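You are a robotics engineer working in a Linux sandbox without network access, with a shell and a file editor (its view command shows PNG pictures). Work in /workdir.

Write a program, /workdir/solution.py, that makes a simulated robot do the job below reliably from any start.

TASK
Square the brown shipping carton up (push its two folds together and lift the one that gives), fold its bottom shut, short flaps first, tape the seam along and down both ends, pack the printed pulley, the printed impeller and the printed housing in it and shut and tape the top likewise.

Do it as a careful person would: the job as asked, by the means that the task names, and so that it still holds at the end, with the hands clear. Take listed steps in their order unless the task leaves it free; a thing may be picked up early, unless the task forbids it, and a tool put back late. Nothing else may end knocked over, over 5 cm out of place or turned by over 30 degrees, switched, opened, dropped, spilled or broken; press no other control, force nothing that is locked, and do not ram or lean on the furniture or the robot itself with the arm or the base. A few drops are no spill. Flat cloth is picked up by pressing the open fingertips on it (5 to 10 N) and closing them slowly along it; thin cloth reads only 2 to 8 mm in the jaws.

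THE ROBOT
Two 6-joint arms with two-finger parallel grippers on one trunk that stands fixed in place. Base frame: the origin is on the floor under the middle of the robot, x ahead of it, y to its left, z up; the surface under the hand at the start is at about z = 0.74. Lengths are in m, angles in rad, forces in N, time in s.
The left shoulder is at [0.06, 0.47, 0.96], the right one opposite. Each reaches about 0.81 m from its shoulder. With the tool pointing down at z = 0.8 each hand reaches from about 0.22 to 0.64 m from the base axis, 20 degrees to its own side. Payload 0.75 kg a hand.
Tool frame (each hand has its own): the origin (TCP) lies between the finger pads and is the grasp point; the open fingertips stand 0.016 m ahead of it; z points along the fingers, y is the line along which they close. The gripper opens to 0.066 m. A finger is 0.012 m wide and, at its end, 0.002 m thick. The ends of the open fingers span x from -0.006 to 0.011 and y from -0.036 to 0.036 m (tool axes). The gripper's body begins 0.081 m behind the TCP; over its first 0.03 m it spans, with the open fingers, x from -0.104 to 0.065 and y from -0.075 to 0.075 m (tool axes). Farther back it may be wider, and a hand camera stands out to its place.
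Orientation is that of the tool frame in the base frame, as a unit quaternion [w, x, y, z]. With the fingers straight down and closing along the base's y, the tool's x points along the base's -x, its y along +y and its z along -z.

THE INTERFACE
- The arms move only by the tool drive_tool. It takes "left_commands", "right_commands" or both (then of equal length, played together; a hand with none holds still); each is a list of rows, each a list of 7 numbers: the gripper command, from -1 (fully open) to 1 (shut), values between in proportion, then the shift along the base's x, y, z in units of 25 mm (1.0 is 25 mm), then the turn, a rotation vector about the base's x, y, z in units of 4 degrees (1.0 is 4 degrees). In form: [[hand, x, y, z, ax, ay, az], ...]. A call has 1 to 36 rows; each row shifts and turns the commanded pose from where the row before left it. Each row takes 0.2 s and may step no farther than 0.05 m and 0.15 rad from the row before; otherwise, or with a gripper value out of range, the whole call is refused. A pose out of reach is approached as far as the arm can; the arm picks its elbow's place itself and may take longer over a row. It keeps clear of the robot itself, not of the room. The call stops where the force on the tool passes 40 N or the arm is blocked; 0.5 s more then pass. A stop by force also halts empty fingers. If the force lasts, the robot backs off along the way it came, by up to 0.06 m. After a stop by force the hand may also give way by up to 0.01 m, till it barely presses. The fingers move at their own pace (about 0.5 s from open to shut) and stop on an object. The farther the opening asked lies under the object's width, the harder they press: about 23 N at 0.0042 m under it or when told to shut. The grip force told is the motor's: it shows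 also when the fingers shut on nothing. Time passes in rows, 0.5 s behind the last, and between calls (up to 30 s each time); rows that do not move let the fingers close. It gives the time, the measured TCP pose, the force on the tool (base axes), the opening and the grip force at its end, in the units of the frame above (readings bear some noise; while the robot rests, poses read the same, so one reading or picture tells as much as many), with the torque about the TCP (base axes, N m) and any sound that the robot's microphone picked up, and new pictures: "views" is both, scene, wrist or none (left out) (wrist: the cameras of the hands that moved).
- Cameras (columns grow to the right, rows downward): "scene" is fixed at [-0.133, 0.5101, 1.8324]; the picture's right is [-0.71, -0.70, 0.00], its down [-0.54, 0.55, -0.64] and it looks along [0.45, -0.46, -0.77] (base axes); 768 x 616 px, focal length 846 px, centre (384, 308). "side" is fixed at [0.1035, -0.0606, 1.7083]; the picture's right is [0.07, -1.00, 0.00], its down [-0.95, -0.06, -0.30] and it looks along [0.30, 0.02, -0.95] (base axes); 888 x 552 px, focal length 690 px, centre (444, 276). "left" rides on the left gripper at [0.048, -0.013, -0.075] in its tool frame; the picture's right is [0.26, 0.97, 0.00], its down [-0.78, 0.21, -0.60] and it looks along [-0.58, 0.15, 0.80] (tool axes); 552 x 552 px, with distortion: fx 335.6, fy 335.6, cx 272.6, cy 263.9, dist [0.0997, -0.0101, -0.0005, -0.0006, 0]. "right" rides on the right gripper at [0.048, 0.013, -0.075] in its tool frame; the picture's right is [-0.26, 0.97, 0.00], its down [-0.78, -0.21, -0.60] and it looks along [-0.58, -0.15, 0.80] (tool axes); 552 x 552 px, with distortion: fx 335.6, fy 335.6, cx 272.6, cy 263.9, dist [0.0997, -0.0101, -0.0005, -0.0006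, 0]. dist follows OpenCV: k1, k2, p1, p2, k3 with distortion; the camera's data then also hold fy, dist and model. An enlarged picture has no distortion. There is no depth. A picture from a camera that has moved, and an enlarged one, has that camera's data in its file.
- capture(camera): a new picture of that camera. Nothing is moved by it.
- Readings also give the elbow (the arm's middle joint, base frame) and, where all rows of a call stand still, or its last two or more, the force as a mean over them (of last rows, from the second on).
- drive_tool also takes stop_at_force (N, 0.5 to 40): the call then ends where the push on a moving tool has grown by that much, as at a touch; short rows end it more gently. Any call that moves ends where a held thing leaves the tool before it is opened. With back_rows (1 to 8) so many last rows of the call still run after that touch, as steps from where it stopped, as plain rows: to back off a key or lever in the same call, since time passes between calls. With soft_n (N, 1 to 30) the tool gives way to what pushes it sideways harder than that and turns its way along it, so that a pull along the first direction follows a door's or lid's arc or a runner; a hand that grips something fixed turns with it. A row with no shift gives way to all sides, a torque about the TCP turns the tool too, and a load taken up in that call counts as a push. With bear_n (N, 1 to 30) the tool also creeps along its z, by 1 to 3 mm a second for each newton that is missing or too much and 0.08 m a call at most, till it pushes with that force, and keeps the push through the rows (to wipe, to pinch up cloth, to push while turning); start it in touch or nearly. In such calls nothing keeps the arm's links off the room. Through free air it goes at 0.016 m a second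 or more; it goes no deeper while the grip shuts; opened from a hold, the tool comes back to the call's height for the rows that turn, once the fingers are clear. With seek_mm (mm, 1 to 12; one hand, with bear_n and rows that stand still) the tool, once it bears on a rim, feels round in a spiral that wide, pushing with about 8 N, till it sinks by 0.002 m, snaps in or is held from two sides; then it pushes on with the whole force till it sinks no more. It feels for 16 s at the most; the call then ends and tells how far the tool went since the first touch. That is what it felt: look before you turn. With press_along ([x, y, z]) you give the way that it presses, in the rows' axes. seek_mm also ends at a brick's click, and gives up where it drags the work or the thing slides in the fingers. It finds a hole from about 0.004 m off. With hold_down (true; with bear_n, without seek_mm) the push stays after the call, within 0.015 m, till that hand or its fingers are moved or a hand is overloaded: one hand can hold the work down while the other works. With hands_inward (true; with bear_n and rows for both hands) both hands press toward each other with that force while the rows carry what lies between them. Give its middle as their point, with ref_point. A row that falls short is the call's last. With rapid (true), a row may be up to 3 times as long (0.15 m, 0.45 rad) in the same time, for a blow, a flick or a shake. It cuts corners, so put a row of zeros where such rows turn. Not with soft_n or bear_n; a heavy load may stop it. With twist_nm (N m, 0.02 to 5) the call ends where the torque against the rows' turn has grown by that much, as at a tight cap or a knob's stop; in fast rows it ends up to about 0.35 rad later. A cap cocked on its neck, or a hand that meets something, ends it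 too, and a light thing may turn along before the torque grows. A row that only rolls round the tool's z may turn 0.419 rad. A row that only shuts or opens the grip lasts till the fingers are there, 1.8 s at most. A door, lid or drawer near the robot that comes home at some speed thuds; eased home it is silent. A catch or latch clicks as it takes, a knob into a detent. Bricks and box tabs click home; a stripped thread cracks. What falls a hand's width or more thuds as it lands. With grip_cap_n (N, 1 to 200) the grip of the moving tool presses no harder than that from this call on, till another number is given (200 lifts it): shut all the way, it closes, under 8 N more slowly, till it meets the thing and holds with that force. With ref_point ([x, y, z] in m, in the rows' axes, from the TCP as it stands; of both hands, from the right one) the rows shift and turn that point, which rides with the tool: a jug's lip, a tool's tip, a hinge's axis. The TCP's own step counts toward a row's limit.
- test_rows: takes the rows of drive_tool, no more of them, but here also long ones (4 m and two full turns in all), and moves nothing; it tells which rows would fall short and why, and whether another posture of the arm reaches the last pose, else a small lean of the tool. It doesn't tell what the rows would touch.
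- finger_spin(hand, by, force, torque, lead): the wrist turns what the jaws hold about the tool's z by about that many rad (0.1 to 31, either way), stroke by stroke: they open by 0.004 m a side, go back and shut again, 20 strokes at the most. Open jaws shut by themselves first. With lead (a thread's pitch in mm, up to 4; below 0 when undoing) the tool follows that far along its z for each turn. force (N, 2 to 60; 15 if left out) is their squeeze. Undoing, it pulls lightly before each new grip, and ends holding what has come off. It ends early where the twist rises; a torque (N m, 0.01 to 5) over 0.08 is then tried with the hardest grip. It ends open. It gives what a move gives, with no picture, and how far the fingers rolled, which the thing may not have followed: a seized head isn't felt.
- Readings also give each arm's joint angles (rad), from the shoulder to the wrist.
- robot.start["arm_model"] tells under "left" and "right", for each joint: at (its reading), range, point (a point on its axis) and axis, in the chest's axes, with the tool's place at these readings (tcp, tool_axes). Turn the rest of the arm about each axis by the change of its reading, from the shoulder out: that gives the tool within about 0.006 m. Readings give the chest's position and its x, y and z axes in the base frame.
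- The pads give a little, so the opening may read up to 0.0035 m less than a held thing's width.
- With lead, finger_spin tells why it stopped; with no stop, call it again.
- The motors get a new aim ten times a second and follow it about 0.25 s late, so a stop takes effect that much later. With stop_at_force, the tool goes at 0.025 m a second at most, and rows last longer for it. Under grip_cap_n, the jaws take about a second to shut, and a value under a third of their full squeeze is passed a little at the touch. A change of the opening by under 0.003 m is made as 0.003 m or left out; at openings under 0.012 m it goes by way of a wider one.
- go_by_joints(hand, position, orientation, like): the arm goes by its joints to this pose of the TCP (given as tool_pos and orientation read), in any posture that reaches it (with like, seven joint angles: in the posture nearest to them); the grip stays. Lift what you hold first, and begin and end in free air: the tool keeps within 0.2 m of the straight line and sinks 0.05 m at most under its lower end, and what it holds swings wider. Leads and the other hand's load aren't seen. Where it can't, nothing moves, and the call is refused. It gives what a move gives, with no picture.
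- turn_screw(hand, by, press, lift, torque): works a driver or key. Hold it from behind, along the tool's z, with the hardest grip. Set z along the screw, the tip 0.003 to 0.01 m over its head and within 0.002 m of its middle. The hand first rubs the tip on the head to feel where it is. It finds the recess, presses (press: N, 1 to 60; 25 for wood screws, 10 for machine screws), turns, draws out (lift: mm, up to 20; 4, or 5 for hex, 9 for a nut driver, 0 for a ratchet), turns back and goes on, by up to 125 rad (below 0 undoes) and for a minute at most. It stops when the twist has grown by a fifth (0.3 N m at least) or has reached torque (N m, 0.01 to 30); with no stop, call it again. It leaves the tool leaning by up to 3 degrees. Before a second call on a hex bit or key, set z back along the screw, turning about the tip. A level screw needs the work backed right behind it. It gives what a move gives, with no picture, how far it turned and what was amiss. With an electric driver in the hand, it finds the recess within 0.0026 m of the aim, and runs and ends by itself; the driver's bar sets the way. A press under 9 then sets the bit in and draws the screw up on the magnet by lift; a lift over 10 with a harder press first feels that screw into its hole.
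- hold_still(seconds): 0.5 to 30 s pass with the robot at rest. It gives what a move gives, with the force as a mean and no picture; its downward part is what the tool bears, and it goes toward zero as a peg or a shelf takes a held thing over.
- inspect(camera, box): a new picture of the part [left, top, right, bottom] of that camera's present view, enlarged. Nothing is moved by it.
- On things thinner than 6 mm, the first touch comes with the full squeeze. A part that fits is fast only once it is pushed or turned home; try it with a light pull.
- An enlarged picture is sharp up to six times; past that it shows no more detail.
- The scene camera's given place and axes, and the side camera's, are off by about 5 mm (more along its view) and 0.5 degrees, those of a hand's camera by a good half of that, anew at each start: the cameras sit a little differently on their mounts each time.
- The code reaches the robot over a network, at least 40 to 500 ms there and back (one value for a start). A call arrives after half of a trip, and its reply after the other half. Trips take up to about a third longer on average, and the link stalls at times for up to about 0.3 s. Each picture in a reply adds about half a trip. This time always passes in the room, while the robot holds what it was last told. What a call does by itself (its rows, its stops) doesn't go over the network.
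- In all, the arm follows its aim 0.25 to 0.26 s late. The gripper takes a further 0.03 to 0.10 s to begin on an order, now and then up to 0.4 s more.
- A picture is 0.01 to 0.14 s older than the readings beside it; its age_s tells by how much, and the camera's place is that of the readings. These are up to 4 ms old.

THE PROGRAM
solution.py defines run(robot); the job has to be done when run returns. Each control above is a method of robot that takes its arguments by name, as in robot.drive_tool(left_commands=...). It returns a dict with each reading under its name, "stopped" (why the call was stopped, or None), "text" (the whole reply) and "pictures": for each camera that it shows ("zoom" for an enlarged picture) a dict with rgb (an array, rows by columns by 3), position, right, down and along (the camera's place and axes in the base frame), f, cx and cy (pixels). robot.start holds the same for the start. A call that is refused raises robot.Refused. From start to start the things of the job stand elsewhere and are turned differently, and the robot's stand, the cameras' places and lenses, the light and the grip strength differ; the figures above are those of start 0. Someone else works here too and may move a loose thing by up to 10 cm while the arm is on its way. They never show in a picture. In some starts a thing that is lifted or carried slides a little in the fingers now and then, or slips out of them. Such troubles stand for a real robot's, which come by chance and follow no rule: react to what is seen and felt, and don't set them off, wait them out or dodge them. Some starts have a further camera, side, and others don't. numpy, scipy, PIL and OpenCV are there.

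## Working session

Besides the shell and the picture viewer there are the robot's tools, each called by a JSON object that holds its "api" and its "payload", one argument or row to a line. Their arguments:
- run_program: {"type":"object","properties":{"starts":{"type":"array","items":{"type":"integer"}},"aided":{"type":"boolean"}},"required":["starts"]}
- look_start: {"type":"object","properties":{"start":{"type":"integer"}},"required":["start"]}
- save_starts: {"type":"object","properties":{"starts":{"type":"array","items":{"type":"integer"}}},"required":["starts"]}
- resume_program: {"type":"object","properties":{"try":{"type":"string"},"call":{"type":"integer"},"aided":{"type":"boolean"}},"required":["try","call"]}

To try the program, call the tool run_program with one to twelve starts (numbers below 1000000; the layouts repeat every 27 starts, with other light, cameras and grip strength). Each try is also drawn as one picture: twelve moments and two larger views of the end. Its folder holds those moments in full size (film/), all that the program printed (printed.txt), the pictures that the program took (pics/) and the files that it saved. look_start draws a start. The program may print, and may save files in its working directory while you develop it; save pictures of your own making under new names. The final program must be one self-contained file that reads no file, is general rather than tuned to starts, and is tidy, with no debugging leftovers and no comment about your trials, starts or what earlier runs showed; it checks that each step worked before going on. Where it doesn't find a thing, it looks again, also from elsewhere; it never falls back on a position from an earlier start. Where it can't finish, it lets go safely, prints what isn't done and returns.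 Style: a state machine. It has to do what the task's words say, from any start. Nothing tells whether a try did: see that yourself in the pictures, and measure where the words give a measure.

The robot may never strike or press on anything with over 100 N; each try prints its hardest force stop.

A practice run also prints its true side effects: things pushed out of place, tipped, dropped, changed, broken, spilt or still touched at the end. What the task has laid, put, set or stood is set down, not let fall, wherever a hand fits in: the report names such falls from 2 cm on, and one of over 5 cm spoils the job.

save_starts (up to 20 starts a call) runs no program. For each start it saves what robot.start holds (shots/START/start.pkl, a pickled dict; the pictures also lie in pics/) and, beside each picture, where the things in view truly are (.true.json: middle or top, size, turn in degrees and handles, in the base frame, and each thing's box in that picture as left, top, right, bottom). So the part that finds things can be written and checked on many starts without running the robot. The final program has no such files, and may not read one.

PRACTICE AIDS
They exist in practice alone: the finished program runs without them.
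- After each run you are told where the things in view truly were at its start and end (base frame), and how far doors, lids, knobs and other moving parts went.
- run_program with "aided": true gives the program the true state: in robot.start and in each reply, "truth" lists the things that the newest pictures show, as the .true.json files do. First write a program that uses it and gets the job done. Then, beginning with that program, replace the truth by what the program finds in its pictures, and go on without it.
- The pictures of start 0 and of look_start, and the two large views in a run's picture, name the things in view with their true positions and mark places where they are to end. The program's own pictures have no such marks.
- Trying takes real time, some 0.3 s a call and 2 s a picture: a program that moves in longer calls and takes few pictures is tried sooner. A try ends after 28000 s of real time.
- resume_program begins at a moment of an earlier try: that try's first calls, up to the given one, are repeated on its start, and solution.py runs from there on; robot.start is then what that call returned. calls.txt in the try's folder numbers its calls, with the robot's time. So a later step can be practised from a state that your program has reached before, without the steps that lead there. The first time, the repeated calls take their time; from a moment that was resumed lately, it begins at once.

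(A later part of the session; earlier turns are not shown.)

View /workdir/runs/083_start406/film.png

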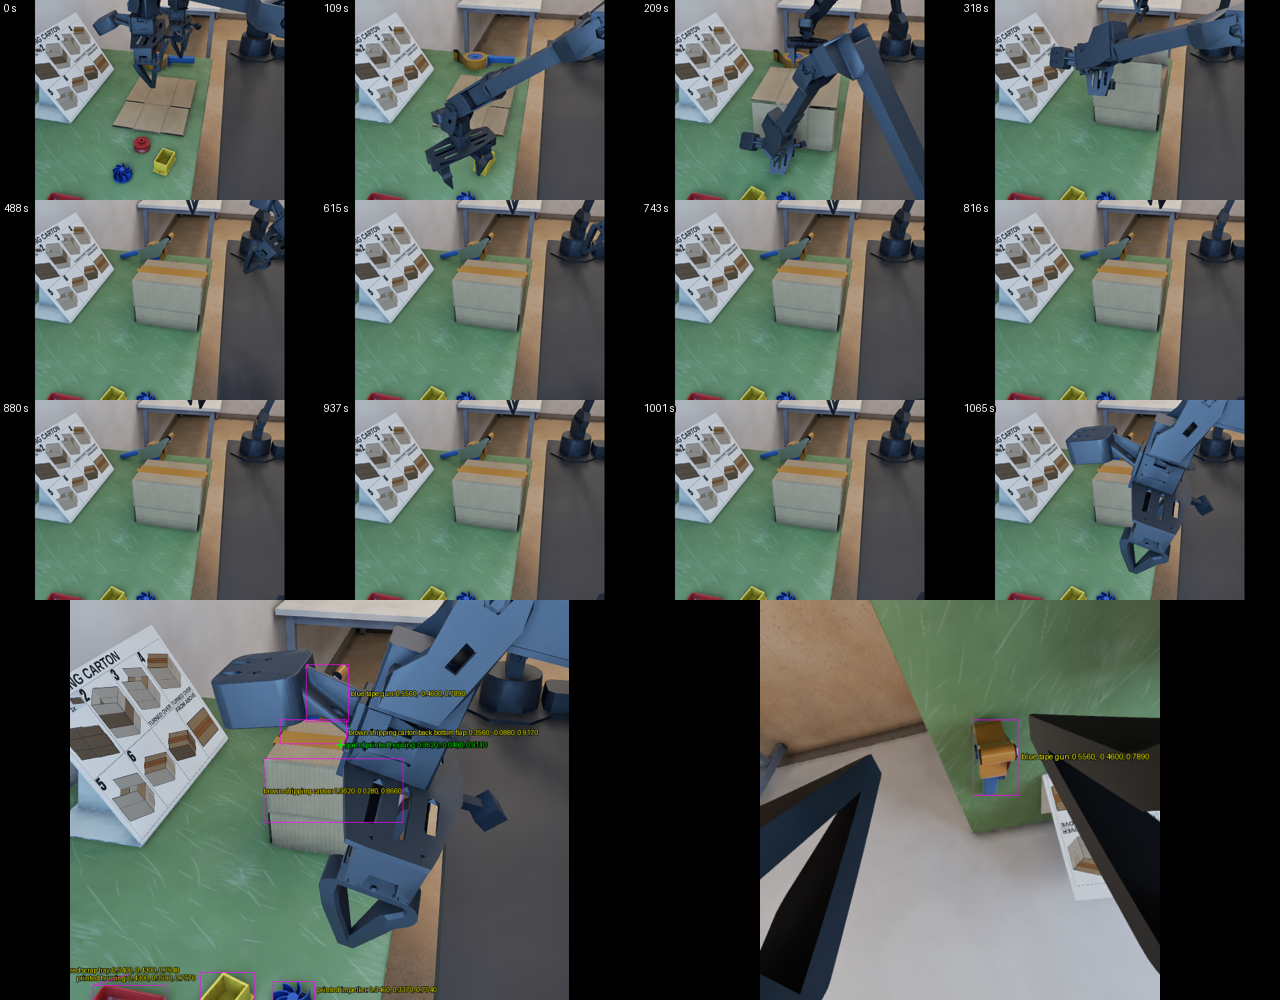

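```bash
cd /workdir && grep -n "def " src/70_job.py | head -100 && sed -n 1,140p src/70_job.py
```

```text
17:def flap_axes(out, angle):
23:def stations(first, last, step):
30:    def __init__(self, robot):
39:    def run(self, state="calibrate"):
53:    def taped(self):
57:    def end(self):
61:    def choose(self):
87:    def finish(self):
92:    def give_up(self, state):
106:    def back_off(self):
108:        def attempt(move, *arguments, **options):
123:    def lose(self, hand):
135:    def pictures(self, hands=HANDS, fixed=True):
140:    def carton_pictures(self, hands=HANDS):
147:    def withdraw(self, hands=HANDS, choice=0):
152:    def peer(self, hand, target, choice=0, fixed=True):
163:    def sweep(self, hands=HANDS, choice=0):
172:    def calibrate(self):
192:    def survey(self):
205:    def see_carton(self):
222:    def confirm_carton(self):
235:    def seek(self):
244:    def solids(self, but=None):
251:    def heights(self, but=None):
254:    def crowding(self, hand):
262:        def measure(pose, other):
269:    def alone(self, hand, goal):
275:    def spot(self, views, name, grid=WORKTOP):
280:    def holds(self, hand):
284:    def check_hold(self, hand):
288:    def in_the_way(self):
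295:    def to_pack(self):
298:    def packing_grips(self, name):
301:    def seek_part(self, name):
313:    def pick(self, hand, name, choices):
335:    def close_on(self, hand, name, grip):
352:    def release(self, hand, width=0.066):
357:    def put_aside(self, hand):
386:    def clear(self):
391:            def choices(hand):
402:    def is_inside(self, name):
413:    def slot(self, name):
415:        def place(along, across):
418:        def room(slot):
426:    def pack(self):
449:    def flat_place(self):
454:    def lies_amiss(self):
458:    def lay(self):
464:        def worth(hand, path):
467:        def easiest(hand, offset, angle, shift):
474:        def plans():
493:    def square_up(self):
502:        def folds(angle, gap=0.0):
507:        def tools(angle, gap=0.0, rise=0.0):
514:        def fold(first, last, force, step=4):
545:    def roll(self):
564:        def tools(frame, gap=0.0, dip=10):
586:    def stance(self, carton):
594:    def misfit(self):
600:    def stands_amiss(self):
605:    def turn(self):
643:    def flaps(self, walls):
648:    def reach(self, steps, gap, rise, grips):
650:        def tools(gap):
662:    def bend(self, steps, first, last):
670:    def fold_short(self):
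672:        def touch(hand, angle, gap, torque):
680:        def folding(angle, gap=0.0):
692:    def spread(self):
694:        def touch(hand, angle, gap, torque):
701:        def spreading(angle, gap=0.0):
712:    def fold_long(self):
715:        def touch(hand, angle, gap=0.0):
730:        def right_flap(angle, gap=0.0):
735:        def left_flap(angle):
759:    def hold_shut(self):
775:    def gun_arc(gun, shares):
781:    def within_wrist(self, gun):
790:    def seek_gun(self, first=0):
802:    def grip_gun(self):
824:    def seat(self, hold):
830:    def see_roller(self):
837:    def gun_tool(self, along, up, lean, push=(0, 0, 0), aside=0.0):
853:    def take_gun(self):
872:    def lead_roller(self, points, step=0.012):
893:    def tape_wall(self, side, strokes, asides):
913:    def tape_far_wall(self):
918:    def tape_seam(self):
938:    def hold_rim(self):
948:    def tape_near_wall(self):
949:        def strokes(reach):
957:    def cut(self):
978:    def return_gun(self):
986:    def lower_gun(self, path, **options):
997:    def fetch_gun(self):
999:        def path(grip):
1004:        def choices(skew):
1029:    def lay_gun(self):
1031:        def tool(lean):
1041:def run(robot):
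# --------------------------------------------------------------------- job

NO_PUSH = {hand: np.zeros(3) for hand in HANDS}
GAPS = {"pulley": (0.02, 0.058), "impeller": (0.02, 0.058), "housing": (0.028, 0.054), "gun": (0.016, 0.028)}
SLOTS = {"pulley": (-0.027, -0.036), "housing": (0.027, -0.032), "impeller": (-0.008, 0.036)}  # along and across
FLOOR = TABLE + 2 * CARD
ROLLER, TEETH, ROLLER_RADIUS = vec(0.142, -0.051, 0.028), vec(0.1295, -0.0255, 0.028), 0.012
AT_WALL = LONG / 2 + CARD + ROLLER_RADIUS  # from the carton's middle to the roller on an end wall
NEAR_LEAN = 56
ASIDE, NEAR_ASIDE = 0.003, 0.013  # the gun's weight draws the roller to the right, the more so the more it leans
GUN_WEIGHT, GUN_MIDDLE = 3.5, vec(0.02, -0.005, 0.025)
GRIP_FIRM, GRIP_STIFFNESS = 0.22, 3.7  # beyond this torque the gun turns about the fingers' length, by N m a rad
GUN_ALOFT = Pose(vec(0.4, -0.42, 1.04), axes(-EZ, x=-EY))
MOST_VISITS = 9


def flap_axes(out, angle):
    """Along a flap from its crease, and the normal of its outer face."""
    c, s = math.cos(rad(angle)), math.sin(rad(angle))
    return EZ * c - out * s, out * c + EZ * s


def stations(first, last, step):
    return np.linspace(first, last, max(math.ceil(abs(last - first) / step), 1) + 1)


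class Job:
    """The state machine. A state is a method that gives the name of the next state, or None to choose anew."""

    def __init__(self, robot):
        self.robot, self.arms = robot, Arms(robot, self.crowding)
        self.fixed = [name for name in robot.start["pictures"] if name not in HANDS]
        self.mounts, self.lookout = {}, {hand: [forward(hand, PARK)] for hand in HANDS}
        self.carton = self.expected = self.ground = self.gun = self.home = self.hold = self.seam = None
        self.edge, self.middle, self.shelf, self.aside, self.drift = 0.0, 0.39, 0.36, 0.0, np.zeros(3)
        self.parts, self.held, self.packed, self.astray, self.visits = {}, {}, set(), set(), Counter()
        self.glimpses = []

    def run(self, state="calibrate"):
        while state != "done":
            self.visits[state, len(self.taped)] += 1
            if state != "choose" and self.visits[state, len(self.taped)] > MOST_VISITS or self.visits["trouble"] > 25:
                return self.give_up(state)
            try:
                state = getattr(self, state)() or "choose"
            except (Trouble, self.robot.Refused) as trouble:
                print("%s: %s" % (state, trouble))
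                self.visits["trouble"] += 1
                self.back_off()
                state = "choose" if self.ground else state

    @property
    def taped(self):
        return self.carton.taped if self.carton else ()

    @property
    def end(self):
        """The end of the carton that is to be shut next."""
        return TOP if BOTTOM in self.taped else BOTTOM

    def choose(self):
        """Looks at the carton and picks the step that its state calls for."""
        if "gun" in self.held.values():
            return "lay_gun" if self.hold is HANGING else "return_gun"
        if self.astray:
            return "seek"
        if np.greater(self.gun.apart(self.home), (0.035, 0.4)).any():
            return "fetch_gun"
        self.see_carton()
        carton = self.carton
        if TOP in self.taped:
            return "finish"
        if self.in_the_way():
            return "clear"
        if carton.rest in LONG_WALLS and carton.square < 60:
            return "lay" if carton.square < 25 and self.lies_amiss() else "square_up"
        if carton.rest != self.end:
            return "roll"
        if self.stands_amiss():
            return "roll" if min(carton.upper(LONG_WALLS)) > 30 and abs(self.misfit()[0]) < 0.7 else "turn"
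        if self.to_pack():
            return "spread" if max(carton.upper(LONG_WALLS)) > -35 else "pack"
        if min(carton.upper(LONG_WALLS)) > SHUT_ANGLE:
            return "hold_shut"
        return "fold_short" if min(carton.upper(SHORT_WALLS)) < LEVEL_ANGLE else "fold_long"

    def finish(self):
        self.arms.swing({hand: PARK for hand in HANDS})
        print("The carton is packed and taped shut.")
        return "done"

    def give_up(self, state):
        try:
            if "gun" in self.held.values():
                getattr(self, self.choose())()
            for hand in list(self.held):
                self.put_aside(hand)
            self.arms.swing({hand: PARK for hand in HANDS})
        except (Trouble, self.robot.Refused) as trouble:
            print("Letting go: %s" % trouble)
        steps = {"taping the bottom": BOTTOM in self.taped,
                 **{"packing the " + name: name in self.packed for name in PARTS},
                 "taping the top": TOP in self.taped}
        print("Stuck at %s. Not done: %s." % (state, ", ".join(step for step, done in steps.items() if not done)))

    def back_off(self):
        """After trouble: lets go of the carton, notes what is still in the hands and lifts them clear."""
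        def attempt(move, *arguments, **options):
            with contextlib.suppress(Trouble, self.robot.Refused):
                move(*arguments, **options)

        arms = self.arms
        attempt(arms.move, {hand: arms.pose(hand) for hand in HANDS}, step=0.015, push=NO_PUSH, grip_cap_n=200)
        for hand in sorted(HANDS, key=lambda hand: hand not in self.held):
            if not self.holds(hand):
                self.lose(hand)
                attempt(arms.set_grip, {hand: opening(arms.gap(hand) + 0.015)})
            back = arms.pose(hand) - arms.pose(hand).R[:, 2] * 0.03
            attempt(arms.move, {hand: back}, step=0.015, push=NO_PUSH)
            attempt(arms.move, {hand: back + EZ * np.clip(1.0 - back.p[2], 0, 0.15)}, step=0.025, push=NO_PUSH)
            attempt(arms.anchor, hand, arms.aim[hand])

    def lose(self, hand):
        """The hand is empty; what it had is taken to lie under it until it is seen."""
        self.arms.unload(hand)
        name, under = self.held.pop(hand, None), placed(*self.arms.pose(hand).p[:2], 0)
        if name == "gun":
            self.gun = under
        elif name:
            self.parts[name] = under, False
        self.astray |= {name} - {None}

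    # ---- looking

    def pictures(self, hands=HANDS, fixed=True):
        names = [*hands, *self.fixed * fixed]
        views = [View(name, self.robot.capture(camera=name)["pictures"][name], self.arms, self.edge) for name in names]
        return [view.correct(self.arms, self.mounts) for view in views]

    def carton_pictures(self, hands=HANDS):
```

```bash
cd /workdir && cat src/50_sight.py
```

```text
# ------------------------------------------------------------------- sight


def prism(corners, low, high):
    return np.array([[u, v, z] for z in (low, high) for u, v in corners])


def cylinder(u, v, radius, low, high):
    return prism([(u, v) + radius * heading(rad(angle))[:2] for angle in range(0, 360, 18)], low, high)


# A shape gives, for each colour, convex solids in the thing's own axes, with the origin on its underside.
PARTS = {"pulley": {"red": [cylinder(0, 0, 0.026, 0, 0.02), cylinder(0, 0, 0.01, 0, 0.03)]},
         "impeller": {"navy": [cylinder(0, 0, 0.0265, 0, 0.024)]},
         "housing": {"yellow": [block((-0.03, 0.03), (-0.02, 0.02), (0, 0.034)),
                                block((-0.038, 0.038), (-0.022, 0.022), (0, 0.003))]}}
ON_EDGE = Pose(vec(0, 0.013, 0.026), turn(EX * math.pi / 2))
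TAPE_RUN = prism([(0.081, 0.0376), (0.1318, -0.0574), (0.138, -0.063)], 0.004, 0.053)
HANDLE = block((-0.153, -0.033), (-0.0285, -0.0085), (0.014, 0.044))
HUB = vec(0.0355, 0.009, 0)
TAPE_ROLL = cylinder(*HUB[:2], 0.054, 0.004, 0.053)
SIDE_PLATE = prism([(-0.044, 0.02), (0.068, 0.021), (0.152, -0.047), (0.148, -0.058), (-0.044, -0.036)], 0, 0)
GUN = {"orange": [TAPE_ROLL, TAPE_RUN], "blue": [cylinder(*HUB[:2], 0.037, 0.05, 0.054), HANDLE]}
GUN_BACK = {"orange": [TAPE_ROLL], "blue": [HANDLE], "grey": [SIDE_PLATE]}
UPSIDE_DOWN = Pose(vec(0, 0, 0.058), turn(EX * math.pi))
GUN_FRAME = block((-0.045, 0.155), (-0.063, 0.0), (0, 0.055))
WORKTOP = Map(0.005, (0.14, 0.72), (-0.8, 0.66))


def solids_of(shape, pose):
    return [pose @ solid for solids in shape.values() for solid in solids]


def climb(score, values, steps, halvings=4):
    """Seeks the highest score near the given values, one value at a time and in ever smaller steps."""
    values = np.array(values, float)
    best = score(values)
    for k in range(halvings + 1):
        before = -math.inf
        while best > before:
            before = best
            for step in np.concatenate([np.diag(steps), -np.diag(steps)]) / 2 ** k:
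                while (trial := score(values + step)) > best + 1e-6:
                    values, best = values + step, trial
    return best, values


def cover(views, shape, pose):
    """The evidence under a shape's outlines."""
    total = 0.0
    for view in views:
        for colour, solids in shape.items():
            window, mask = view.outline([pose @ solid for solid in solids])
            total += float((view.evidence(colour)[window] * mask).sum())
    return total


def likeness(views, shape, pose):
    """From 0 to 1: how well the better half of the views shows the shape's colours inside its outlines and not around
    them. What the robot hides does not count."""
    marks = []
    for view in views:
        inside = around = area = 0.0
        for colour, solids in shape.items():
            halo = 1 + int(0.012 * view.focal[0] / norm(pose.p - view.pose.p))
            window, mask = view.outline([pose @ solid for solid in solids], halo)
            clear = view.clear()[window]
            seen = view.mask(colour)[window] * clear
            inside += (seen * mask).sum()
            around += (seen * (cv2.dilate(mask, box_kernel(2 * halo + 1)) - mask)).sum()
            area += (clear * mask).sum()
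        if area > 150:
            marks.append(((inside - around) / (area + 60), area))
    marks, areas = np.transpose(sorted(marks)[-max(2, math.ceil(len(marks) / 2)):] or [(0, 1)])
    return float(np.average(marks, weights=areas))


def spots(views, colour, z, radius, count, grid=WORKTOP, free=1.0):
    """The places where the views, laid over each other at that height, show most of a colour."""
    points = grid.at(z)
    votes = sum(view.sample(view.evidence(colour), points) for view in views) * free - (1 - free) * len(views)
    votes = cv2.GaussianBlur(votes, (0, 0), 0.5 * radius / grid.cell)
    found = []
    for _ in range(count):
        found.append(grid.xy[np.unravel_index(votes.argmax(), votes.shape)])
        votes[np.linalg.norm(grid.xy - found[-1], axis=-1) < 2.5 * radius] = -1e3
    return found


def around(place, reach):
    return Map(0.005, (place[0] - reach, place[0] + reach), (place[1] - reach, place[1] + reach))


def fit_shape(views, shape, places, yaws, z=TABLE):
    """The best pose of a shape that lies at one of the places, and its likeness."""
    fits = []
    for place in places:
        def score(values):
            return cover(views, shape, placed(*values, z))

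        start = max((climb(score, [*place[:2], yaw], [0.008, 0.008, 0], 0) for yaw in yaws), key=lambda fit: fit[0])
        pose = placed(*climb(score, start[1], [0.004, 0.004, 0.16 if len(yaws) > 1 else 0], 3)[1], z)
        fits.append((pose, likeness(views, shape, pose)))
    return max(fits, key=lambda fit: fit[1])


def find_part(views, name, heights, grid=WORKTOP, z=TABLE):
    """A part's pose, with its y along the line on which to grip it, and whether any line will do; or None.

    It is not sought where something else stands on the map of heights.
    """
    shape, yaws = PARTS[name], np.radians([0, 30, 60, 90, 120, 150])
    (colour, solids), = shape.items()
    free = cv2.erode((heights <= TABLE).astype(np.float32), box_kernel(3))
    places = spots(views, colour, z + 0.018, 0.025, 6 if grid is WORKTOP else 2, grid, free[WORKTOP.index(grid.xy)])
    pose, mark = fit_shape(views, shape, places, yaws if name == "housing" else [0], z)
    if name != "housing" and mark < 0.75:
        edge, edge_mark = fit_shape(views, {colour: [ON_EDGE @ solid for solid in solids]}, places, yaws, z)
        if edge_mark > max(mark + 0.1, 0.5) and free[WORKTOP.index(edge.p)]:
            return edge, False
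    return (pose, name != "housing") if mark > 0.33 and free[WORKTOP.index(pose.p)] else None


def is_gone(views, shape, pose):
    """Whether a view shows bare table where the shape should be."""
    for view in views:
        window, mask = view.outline(solids_of(shape, pose))
        if ((view.mask("table") * view.clear())[window] * mask).sum() > 0.5 * mask.sum() + 30:
            return True
    return False


def find_gun(views, grid=WORKTOP):
    """The pose of the tape gun as it lies on the table, whichever side is up; or None."""
    places, fits = spots(views, "blue", TABLE + 0.053, 0.026, 5, grid), [(0, None)]
    for side, shape in ((STILL, GUN), (UPSIDE_DOWN, GUN_BACK)):
        side -= level(side @ HUB)
        shape = {colour: [side @ solid for solid in solids] for colour, solids in shape.items()}
        pose, mark = fit_shape(views, shape, places, np.radians(np.arange(0, 360, 15)))
        if min(mark, likeness(views, {"blue": shape["blue"]}, pose)) > 0.35:
            fits.append((cover(views, shape, pose), pose @ side))
        if mark > 0.6 and fits[-1][1]:
            break
    return max(fits, key=lambda fit: fit[0])[1]


def handle_is_at(views, gun):
    """Whether close views show the gun's handle within a finger's width of its place."""
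    pose, mark = fit_shape(views, {"blue": [Pose(np.zeros(3), gun.R) @ HANDLE]}, [gun.p], [0])
    return mark > 0.2 and norm((pose.p - gun.p) @ gun.R * (0.55, 1, 0)) < 0.014


EDGE_STEPS = (np.arange(10) + 0.5) / 10


def carton_score(views, carton, edges=True):
    """How well the carton's outline covers brown, and how well its edges lie on edges of the pictures."""
    quads = carton.panels()
    total = cover(views, {"brown": quads}, STILL)
    if not edges:
        return total
    lines, weights = carton.edges()
    first, last = lines[:, 0], lines[:, 1]
    points = first[:, None] + (last - first)[:, None] * EDGE_STEPS[:, None]
    origin, u, v = quads[:, 0], quads[:, 1] - quads[:, 0], quads[:, 3] - quads[:, 0]
    dual = np.linalg.inv(np.stack([u, v, np.cross(u, v)], -1))
    local = np.einsum("qij,esqj->esqi", dual, points[:, :, None] - origin)
    for view in views:
        eye = np.einsum("qij,qj->qi", dual, view.pose.p - origin)
        share = local[..., 2] / (local[..., 2] - eye[:, 2] + 1e-12)
        hit = local[..., :2] + share[..., None] * (eye[:, :2] - local[..., :2])
        hidden = ((share > 0.004) & (share < 1) & (np.abs(hit - 0.5) < 0.49).all(-1)).any(-1)
        dx, dy = (view.pixel(last) - view.pixel(first)).T[..., None]
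        length = np.hypot(dx, dy) + 1e-6
        xx, xy, yy = np.moveaxis(view.sample(view.slopes(), points), -1, 0)
        across = np.sqrt(np.maximum(xx * dy * dy - 2 * xy * dx * dy + yy * dx * dx, 0)) / length
        marks = (np.tanh(across / 0.04) - 0.3) * (~hidden & (xx > 0)) * np.minimum(length, 500)
        total += 0.8 * float(weights @ marks.sum(-1))
    return total


def fit_carton(views, carton, walls=WALLS, squares=True, edges=True):
    """Fits the carton's place, its square and the upper flaps of these walls, starting from the one given."""
    keys = [(wall, carton.rest) for wall in walls if carton.rest not in WALLS + carton.taped]
    keys = [key for key in keys if key[0] in LONG_WALLS or min(carton.upper(LONG_WALLS)) < 30]

    def build(values):
        return carton.but(place=values[:2], yaw=values[2], square=float(np.clip(values[3], 2, 135)),
                          flaps=dict(zip(keys, np.clip(values[4:], -70, 100))))

    def rough(values):
        return carton_score(views, build(values), False)

    def fine(values):
        return carton_score(views, build(values)) - 15 * np.minimum(np.abs(values - start)[4:], 40).sum()

    start = values = vec(*carton.pose.p[:2], carton.yaw, carton.square, *(carton.flaps[key] for key in keys))
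    steps = vec(0.004, 0.004, 0.04, 4 * squares, *[4] * len(keys))
    best, values = climb(rough, values, steps * (np.arange(len(steps)) < 4) * 4, 2)
    for _ in range((1 + bool(keys)) * edges):
        for i in range(4, len(values)):
            trials = [np.where(np.arange(len(values)) == i, angle, values) for angle in range(-66, 100, 3)]
            values = max(trials + [values], key=fine)
        best, values = climb(fine, values, steps, 3)
    return best, build(values)


def carton_likeness(views, carton):
    return likeness(views, {"brown": list(carton.panels() - carton.pose.p)}, Pose(carton.pose.p, np.eye(3)))


def best_carton(views, guesses, keep, walls=WALLS, squares=True):
    """The guesses are fitted by their outlines, and the best of them by their edges too."""
    rough = sorted((fit_carton(views, guess, (), squares, False) for guess in guesses), key=lambda fit: -fit[0])
    kept = []
    for _, carton in rough:
        if len(kept) < keep and all(carton.rest != other.rest or carton.apart(other) > 0.01 for other in kept):
            kept.append(carton)
    return max((fit_carton(views, carton, walls, squares) for carton in kept), key=lambda fit: fit[0])


def find_flat_carton(views):
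    guesses = [Carton("front", place, rad(yaw), 2) for place in spots(views, "brown", TABLE + 0.01, 0.12, 2)
               for yaw in (30, 90, 150)]
    carton = best_carton(views, guesses, 1, squares=False)[1]
    fits = [fit_carton(views, carton.but(yaw=carton.yaw + flip), squares=False) for flip in (0, math.pi)]
    carton = max(fits, key=lambda fit: fit[0])[1]
    return carton if carton_likeness(views, carton) > 0.6 else None


def find_carton(views, guesses, anyhow):
    """The carton, if it is much like one of the guesses (the likeliest first); with anyhow, also if it is not."""
    grid = WORKTOP if anyhow else around(guesses[0].pose.p, 0.25)
    place, = spots(views, "brown", guesses[0].pose.p[2], 0.1, 1, grid)
    folded = all(guess.rest not in WALLS and min(guess.upper(SHORT_WALLS)) >= LEVEL_ANGLE for guess in guesses)
    walls = LONG_WALLS if folded else WALLS
    fits = [best_carton(views, [guess, guess.but(place=place)], 1, walls) for guess in guesses]
    score, carton = max(fits, key=lambda fit: fit[0] * (1.02 if fit is fits[0] else 1))
    if anyhow or carton.square > 20 and carton.apart(guesses[0]) > 0.04:
        turns = [Pose(np.zeros(3), turn(EZ * rad(yaw)) @ turn(axis * math.pi / 2)) for yaw in (0, 45, 90, 135)
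                 for axis in (0 * EX, EX, -EX, EY, -EY, 2 * EX)]
        others = [guesses[0].moved(motion).but(place=place) for motion in turns]
        other_score, other = best_carton(views, others + [others[0].but(square=20)], 5)
        carton = other if other_score > 1.03 * score else carton
    return carton if carton_likeness(views, carton) > (0.6 if anyhow else 0.78) else None


def follow_carton(views, carton):
    """The carton's present place, its shape being known."""
    place, = spots(views, "brown", carton.pose.p[2], 0.1, 1, around(carton.pose.p, 0.15))
    return best_carton(views, [carton, carton.but(place=place)], 2, (), False)[1]


def gun_hold(dip, u=-0.052, w=0.024):
    """The hand's pose in the gun's axes."""
    return Pose(vec(u, -0.0185, w), axes(slanted(EX, dip), y=-EY))


SEATED = gun_hold(42, -0.052, 0.022)  # the end of the handle rests against the hand
HANGING = Pose(vec(-0.12, -0.0185, 0.029), axes(EX, y=EY))  # the gun hangs by the end of its handle
HANG = 0.275  # from there to its nose


def find_seam(view, seam):
    """The seam's axes, moved onto the dark gap between the flaps if that shows."""
    along, across = np.meshgrid(np.linspace(-0.02, 0.08, 26), np.linspace(-0.016, 0.016, 65))
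    light, fits = np.log(view.rgb.sum(-1).astype(np.float32) + 30), [(0.15, seam)]
    for yaw in np.radians(np.linspace(-3, 3, 25)):
        turned = seam @ placed(0, 0, yaw, 0)
        profile = view.sample(light, turned @ np.stack([along, across, 0 * along], -1)).mean(1)
        dark = np.convolve(np.minimum(profile[:-16], profile[16:]) - profile[8:-8], (0.3, 0.4, 0.3), "same")
        fits.append((dark.max(), turned + turned.R @ EY * across[8 + dark.argmax(), 0]))
    return max(fits, key=lambda fit: fit[0])[1]


def roller_offset(view, roller):
    """How far along its y the tape on the gun's roller shows beside this pose; 0 if it does not show."""
    across, up = np.meshgrid(np.linspace(-0.08, 0.08, 161), np.linspace(0, 0.012, 7))
    seen = view.sample(view.mask("tape"), roller @ np.stack([0 * up - 0.008, across, up], -1)).mean(0)
    marks = np.convolve(seen, [-1] * 8 + [0] * 4 + [1] * 43 + [0] * 4 + [-1] * 8, "same")
    return float(across[0, marks > marks.max() - 1].mean()) if marks.max() > 32 else 0.0
```

```bash
cd /workdir && sed -n 140,450p src/70_job.py
```

```text
    def carton_pictures(self, hands=HANDS):
        """Pictures in which the roll of tape, which may look like card, does not count."""
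        views = self.pictures(hands)
        for view in views:
            view.ignored.append(self.gun @ TAPE_ROLL)
        return views

    def withdraw(self, hands=HANDS, choice=0):
        """The hands go up to where they look at the middle of the table."""
        self.arms.grip.update({hand: OPEN for hand in hands if hand not in self.held})
        self.arms.swing({hand: self.lookout[hand][choice % len(self.lookout[hand])] for hand in hands})

    def peer(self, hand, target, choice=0, fixed=True):
        """Pictures of a place on the table with the hand's camera over it."""
        target = vec(*target[:2], TABLE)
        poses = [peering(hand, target, azimuth, dip, 0.4) for dip in (69, 55) for azimuth in range(0, 360, 45)]
        poses = [pose for pose in poses if self.arms.ease(hand, [pose]) > 0.1 and pose.p[1] * SIDE[hand] > 0.05]
        if poses:
            poses.sort(key=lambda pose: np.abs(inverse(hand, pose)[3:] - PARK[3:]).sum())
            self.arms.grip[hand] = OPEN
            self.arms.swing({hand: poses[choice % len(poses)]})
        return self.pictures([hand], fixed)

    def sweep(self, hands=HANDS, choice=0):
        """Pictures of the table from above, half by half."""
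        views = []
        for hand in hands:
            for y in (0.1, 0.3, 0.5):
                views += self.peer(hand, vec(0.42, y * SIDE[hand]), choice, False)
            self.withdraw([hand])
        return views + self.pictures(hands)

    def calibrate(self):
        arms, views = self.arms, []
        shift = np.radians([3, -2, 2, 8, -5, 15]) * (self.visits["calibrate", 0] - 1)
        for k in range(len(SURVEY)):
            arms.swing({"left": SURVEY[k - 3] + shift, "right": SURVEY[k] + shift}, rest=1, views="wrist")
            views += [View(hand, arms.reading["pictures"][hand], arms) for hand in HANDS]
        arms.swing({hand: PARK for hand in HANDS})
        for hand in HANDS:
            arms.anchor(hand, PARK)
        views += self.pictures(())
        calibration = Calibration(views)
        if not calibration.run():
            raise Trouble("the cameras' pictures of the table do not agree")
        self.mounts, self.edge = calibration.mounts, table_edge(views)
        cameras = [view.pose.p for view in views[-len(self.fixed):]]
        for hand in HANDS:
            arms.set_errors(hand, calibration.zero[hand], calibration.stand[hand])
            self.lookout[hand] = lookouts(arms, hand, vec(self.middle, 0, 0.82), cameras)
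        return "survey"

    def survey(self):
        """Finds all things and the free room, and settles where the work is done."""
        views = self.pictures(()) + self.sweep(choice=self.visits["survey", 0] - 1)
        self.gun = self.home = find_gun(views)
        self.carton = find_flat_carton(views)
        self.parts = {name: self.gun and self.spot(views, name) for name in PARTS}
        for name, found in {"tape gun": self.gun, "carton": self.carton, **self.parts}.items():
            if found is None:
                raise Trouble("the %s is not seen" % name)
        self.ground = Ground(views, self.edge, self.solids())
        self.middle = float(np.clip(self.ground.depth - 0.19, 0.375, 0.395))
        self.shelf = max(0.34, self.flat_place()[1] + 0.375)

    def see_carton(self):
        """Looks for the carton, and again from elsewhere if it does not show or its flaps are not as they should be."""
        guesses, views = [guess for guess in (self.expected, self.carton) if guess], []
        for choice in range(3):
            self.withdraw(choice=3 * choice)
            views = self.carton_pictures() + views[:len(HANDS)]
            carton = find_carton(views, guesses, choice > 0)
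            if carton and (choice or max(abs(carton.flaps[key] - guesses[0].flaps[key]) for key in carton.flaps) < 30):
                break
        else:
            raise Trouble("the carton is not seen")
        self.carton, self.expected = carton, None
        for name in set(PARTS) - self.packed - set(self.held.values()):
            was = self.parts[name][0]
            if is_gone(views, PARTS[name], was):
                self.parts[name] = self.spot(views, name, around(was.p, 0.13)) or self.parts[name]

    def confirm_carton(self):
        """With the hands about to touch it, makes sure that the carton is still where it was seen.

        A place at which it has seemed to be once, and then was not, is not believed again.
        """
        views = self.carton_pictures(())
        carton = follow_carton(views, self.carton)
        better = carton_likeness(views, carton) > max(carton_likeness(views, self.carton) + 0.04, 0.5)
        if better and all(carton.apart(known) > 0.012 for known in (self.carton, *self.glimpses)):
            self.expected = carton
            self.glimpses.append(carton)
            raise Trouble("the carton has been moved")

    def seek(self):
        """Looks for what has slipped from the fingers."""
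        for name in sorted(self.astray):
            if name == "gun":
                self.seek_gun()
            else:
                self.seek_part(name)
            self.astray.remove(name)

    def solids(self, but=None):
        solids = [] if but == "carton" else list(self.carton.panels())
        solids += [] if but == "gun" else solids_of(GUN, self.gun) + [self.gun @ GUN_FRAME]
        for name in set(PARTS) - self.packed - {but}:
            solids += solids_of(PARTS[name], self.parts[name][0])
        return solids

    def heights(self, but=None):
        return stamp(self.ground.heights, self.solids(but))

    def crowding(self, hand):
        """A measure of how near a pose brings the hand and its load to things, and to the other hand at its pose."""
        heights = self.heights(self.held.get(hand)) if self.ground else BARE
        heights = stamp(heights, self.expected.panels() if self.expected else [])
        body = HAND_BODY
        if self.held.get(hand) == "gun":
            body = np.concatenate([body, self.hold.inverse() @ GUN_FRAME])

        def measure(pose, other):
            points = pose @ body
            between = cdist(points, other @ HAND_BODY).min() - 0.025
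            return max(0.035 - min(clearance(heights, points), points[:, 2].min() - TABLE, between), 0)

        return measure

    def alone(self, hand, goal):
        """One hand swings to its goal while the other gets out of the way."""
        self.arms.swing({hand: goal, OTHER[hand]: PARK})

    # ---- the parts

    def spot(self, views, name, grid=WORKTOP):
        """Finds a part on the table, away from the tape gun and from all that is no part of the job."""
        gun = solids_of(GUN, self.gun) + [self.gun @ GUN_FRAME]
        return find_part(views, name, stamp(self.ground.heights if self.ground else BARE, gun), grid)

    def holds(self, hand):
        low, high = GAPS.get(self.held.get(hand), (1, 0))
        return low < self.arms.gap(hand) < high

    def check_hold(self, hand):
        if not self.holds(hand):
            raise Trouble("the %s is not in the %s hand" % (self.held[hand], hand))

    def in_the_way(self):
        if self.to_pack():
            names = [name for name in self.to_pack() if not self.packing_grips(name)]
        else:
            names = [name for name in set(PARTS) - self.packed if self.parts[name][0].p[1] < self.shelf - 0.02]
        return list(self.held.values()) or sorted(names, key=lambda name: -self.parts[name][0].p[1])

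    def to_pack(self):
        return [name for name in PARTS if name not in self.packed] if self.end == self.carton.rest == TOP else []

    def packing_grips(self, name):
        return grips(self.arms, "left", *self.parts[name], [70])

    def seek_part(self, name):
        """Looks for a part that is not where it was: in the carton, then all over the table."""
        if self.to_pack() and self.is_inside(name):
            return self.packed.add(name)
        self.withdraw()
        for choice in range(2):
            found = self.spot(self.sweep(choice=choice), name)
            if found:
                self.parts[name] = found
                return None
        raise Trouble("the %s is not seen" % name)

    def pick(self, hand, name, choices):
        """Takes a part by the best of the grips that choices() gives. Gives the part's pose in the hand, or None."""
        arms = self.arms
        arms.grip[hand] = OPEN
        for _ in range(4):
            grip = roomiest(arms, hand, choices(), self.heights(name))
            if grip is None:
                return None
            self.alone(hand, grip + EZ * 0.09)
            arms.move({hand: grip + EZ * 0.05})
            was = self.parts[name][0]
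            found = self.spot(self.pictures([hand]), name, around(was.p, 0.12))
            if found is None:
                arms.move({hand: grip + EZ * 0.12})
                return self.seek_part(name)
            self.parts[name] = found
            if norm(found[0].p - was.p) < 0.015 and (near := sorted(choices(), key=lambda pose: pose.apart(grip)[1])):
                if near[0].apart(grip)[1] < 0.3:
                    return self.close_on(hand, name, near[0])
            arms.move({hand: grip + EZ * 0.09})
        raise Trouble("the %s keeps moving" % name)

    def close_on(self, hand, name, grip):
        arms = self.arms
        arms.move({hand: grip + EZ * 0.035})
        arms.settle([hand])
        arms.move({hand: grip}, step=0.012)
        if arms.miss(hand)[2] > 0.004 and arms.reading[hand + "_ft_force"][2] > 15:
            raise Trouble("the fingers came down on something")
        arms.settle([hand], 0.004, 1)
        self.held[hand] = name
        arms.set_grip({hand: SHUT})
        self.check_hold(hand)
        part = placed(*grip.p[:2], bearing(np.cross(grip.R[:, 1], EZ)), grip.p[2] - GRIP_HEIGHT)
        self.hold = part.inverse() @ grip
        arms.move({hand: grip + EZ * 0.08}, step=0.025)
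        self.check_hold(hand)
        return self.hold

    def release(self, hand, width=0.066):
        self.check_hold(hand)
        self.arms.set_grip({hand: opening(width)})
        return self.held.pop(hand)

    def put_aside(self, hand):
        """Sets the held part down: the left hand out of the carton's way, the right hand in the left's reach."""
        arms, name = self.arms, self.held[hand]
        heights = self.heights(name)
        wish = vec(0.35, self.shelf) if hand == "left" else vec(0.4, 0.1)
        room = cv2.distanceTransform((heights <= TABLE).astype(np.uint8), cv2.DIST_L2, 5) * WORKTOP.cell
        x, y = np.moveaxis(WORKTOP.xy, -1, 0)
        cost = np.linalg.norm(WORKTOP.xy - wish, axis=-1) + 10 * np.maximum(0.062 - room, 0)
        cost[(x < self.edge + 0.045) | (y < (self.shelf if hand == "left" else -0.02))] = math.inf
        for k in np.argsort(cost, axis=None)[:600:3]:
            parts = [placed(x.flat[k], y.flat[k], rad(angle)) for angle in range(0, 360, 15)]
            if name == "housing":
                parts = [part for part in parts if abs(part.R[1, 0]) > 0.9]
            parts = [part for part in parts if grips(arms, "left", part, False, [70]) and
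                     arms.ease(hand, [part @ self.hold + EZ * 0.08, part @ self.hold]) > 0.05]
            if parts:
                break
        else:
            raise Trouble("there is no room for the %s" % name)
        put = roomiest(arms, hand, [part @ self.hold for part in parts], heights)
        arms.swing({hand: put + EZ * 0.08})
        self.check_hold(hand)
        arms.move({hand: put + EZ * 0.02})
        arms.move({hand: put + EZ * 0.001}, step=0.008)
        self.release(hand)
        self.parts[name] = put @ self.hold.inverse(), name != "housing"
        arms.move({hand: put + EZ * 0.09}, step=0.03)
        self.parts[name] = self.spot(self.pictures([hand]), name, around(put.p, 0.08)) or self.parts[name]

    def clear(self):
        """Takes the parts out of the way of the carton and the hands."""
        for hand in list(self.held):
            self.put_aside(hand)
        for name in self.in_the_way():
            def choices(hand):
                tries = (grips(self.arms, hand, *self.parts[name], (90, 80, 70, 60, 50), skew) for skew in (0, 15, 30))
                return next(filter(None, tries), [])

            hand = "left" if choices("left") else "right"
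            if self.pick(hand, name, lambda: choices(hand)) is None:
                break
            self.put_aside(hand)
            if hand == "right":
                break

    def is_inside(self, name):
        """Looks down into the carton for a part."""
        self.arms.grip["left"] = OPEN
        for azimuth in (-90, -45):
            self.arms.swing({"left": peering("left", level(self.carton.pose.p) + EZ * FLOOR, azimuth, 74, 0.36)})
            found = find_part(self.pictures(["left"], False), name, BARE, around(self.carton.pose.p, 0.09), FLOOR)
            if found and (np.abs(self.carton.seam().inverse() @ found[0].p)[:2] < (LONG / 2, WIDE / 2)).all():
                self.parts[name] = found
                return True
        return False

    def slot(self, name):
        """The hand's poses over the middle of a lane in the carton, and at a free place in that lane."""
        def place(along, across):
            return level(self.carton.pose.p) + np.cross(left, EZ) * along + left * across

        def room(slot):
            return min([0.048] + [norm(level(self.parts[other][0].p) - place(*slot)) for other in self.packed])

        _, left = self.carton.hinge(self.carton.facing(LONG_WALLS)["left"])
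        along, across = slot = max([SLOTS[name], *itertools.product((-0.027, 0.027, 0), (-0.034, 0.034))], key=room)
        height = FLOOR + GRIP_HEIGHT + (0.003 if room(slot) > 0.043 else 0.033)  # with no room it goes on top
        return (Pose(place(ahead, across) + EZ * height, leaning(left * np.sign(across), 70)) for ahead in (0, along))

    def pack(self):
        """Lowers one part into the carton, the hand leaning so that its body passes between the flaps."""
        arms, name = self.arms, self.to_pack()[0]
        if self.pick("left", name, lambda: self.packing_grips(name)) is None:
            return
        middle, slot = self.slot(name)
        arms.shift({"left": EZ * 0.13})
        arms.swing({"left": middle + EZ * 0.21})
        self.confirm_carton()
        arms.move({"left": middle + EZ * 0.11}, step=0.03)
        arms.settle(["left"])
        self.check_hold("left")
        arms.follow({"left": [middle + EZ * 0.055, slot + EZ * 0.04, slot]}, step=0.012)
        if arms.miss("left")[2] > 0.01:
            raise Trouble("the %s does not go down into the carton" % name)
        self.release("left", arms.gap("left") + 0.01)
        arms.follow({"left": [slot + EZ * 0.04, middle + EZ * 0.055, middle + EZ * 0.21]}, step=0.025)
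        if not self.is_inside(name):
            raise Trouble("the %s is not seen in the carton" % name)
        self.packed.add(name)

    # ---- erecting the carton

    def flat_place(self):
        """Where the flat carton's middle has to lie for the right hand to find room beside the tape gun."""
```

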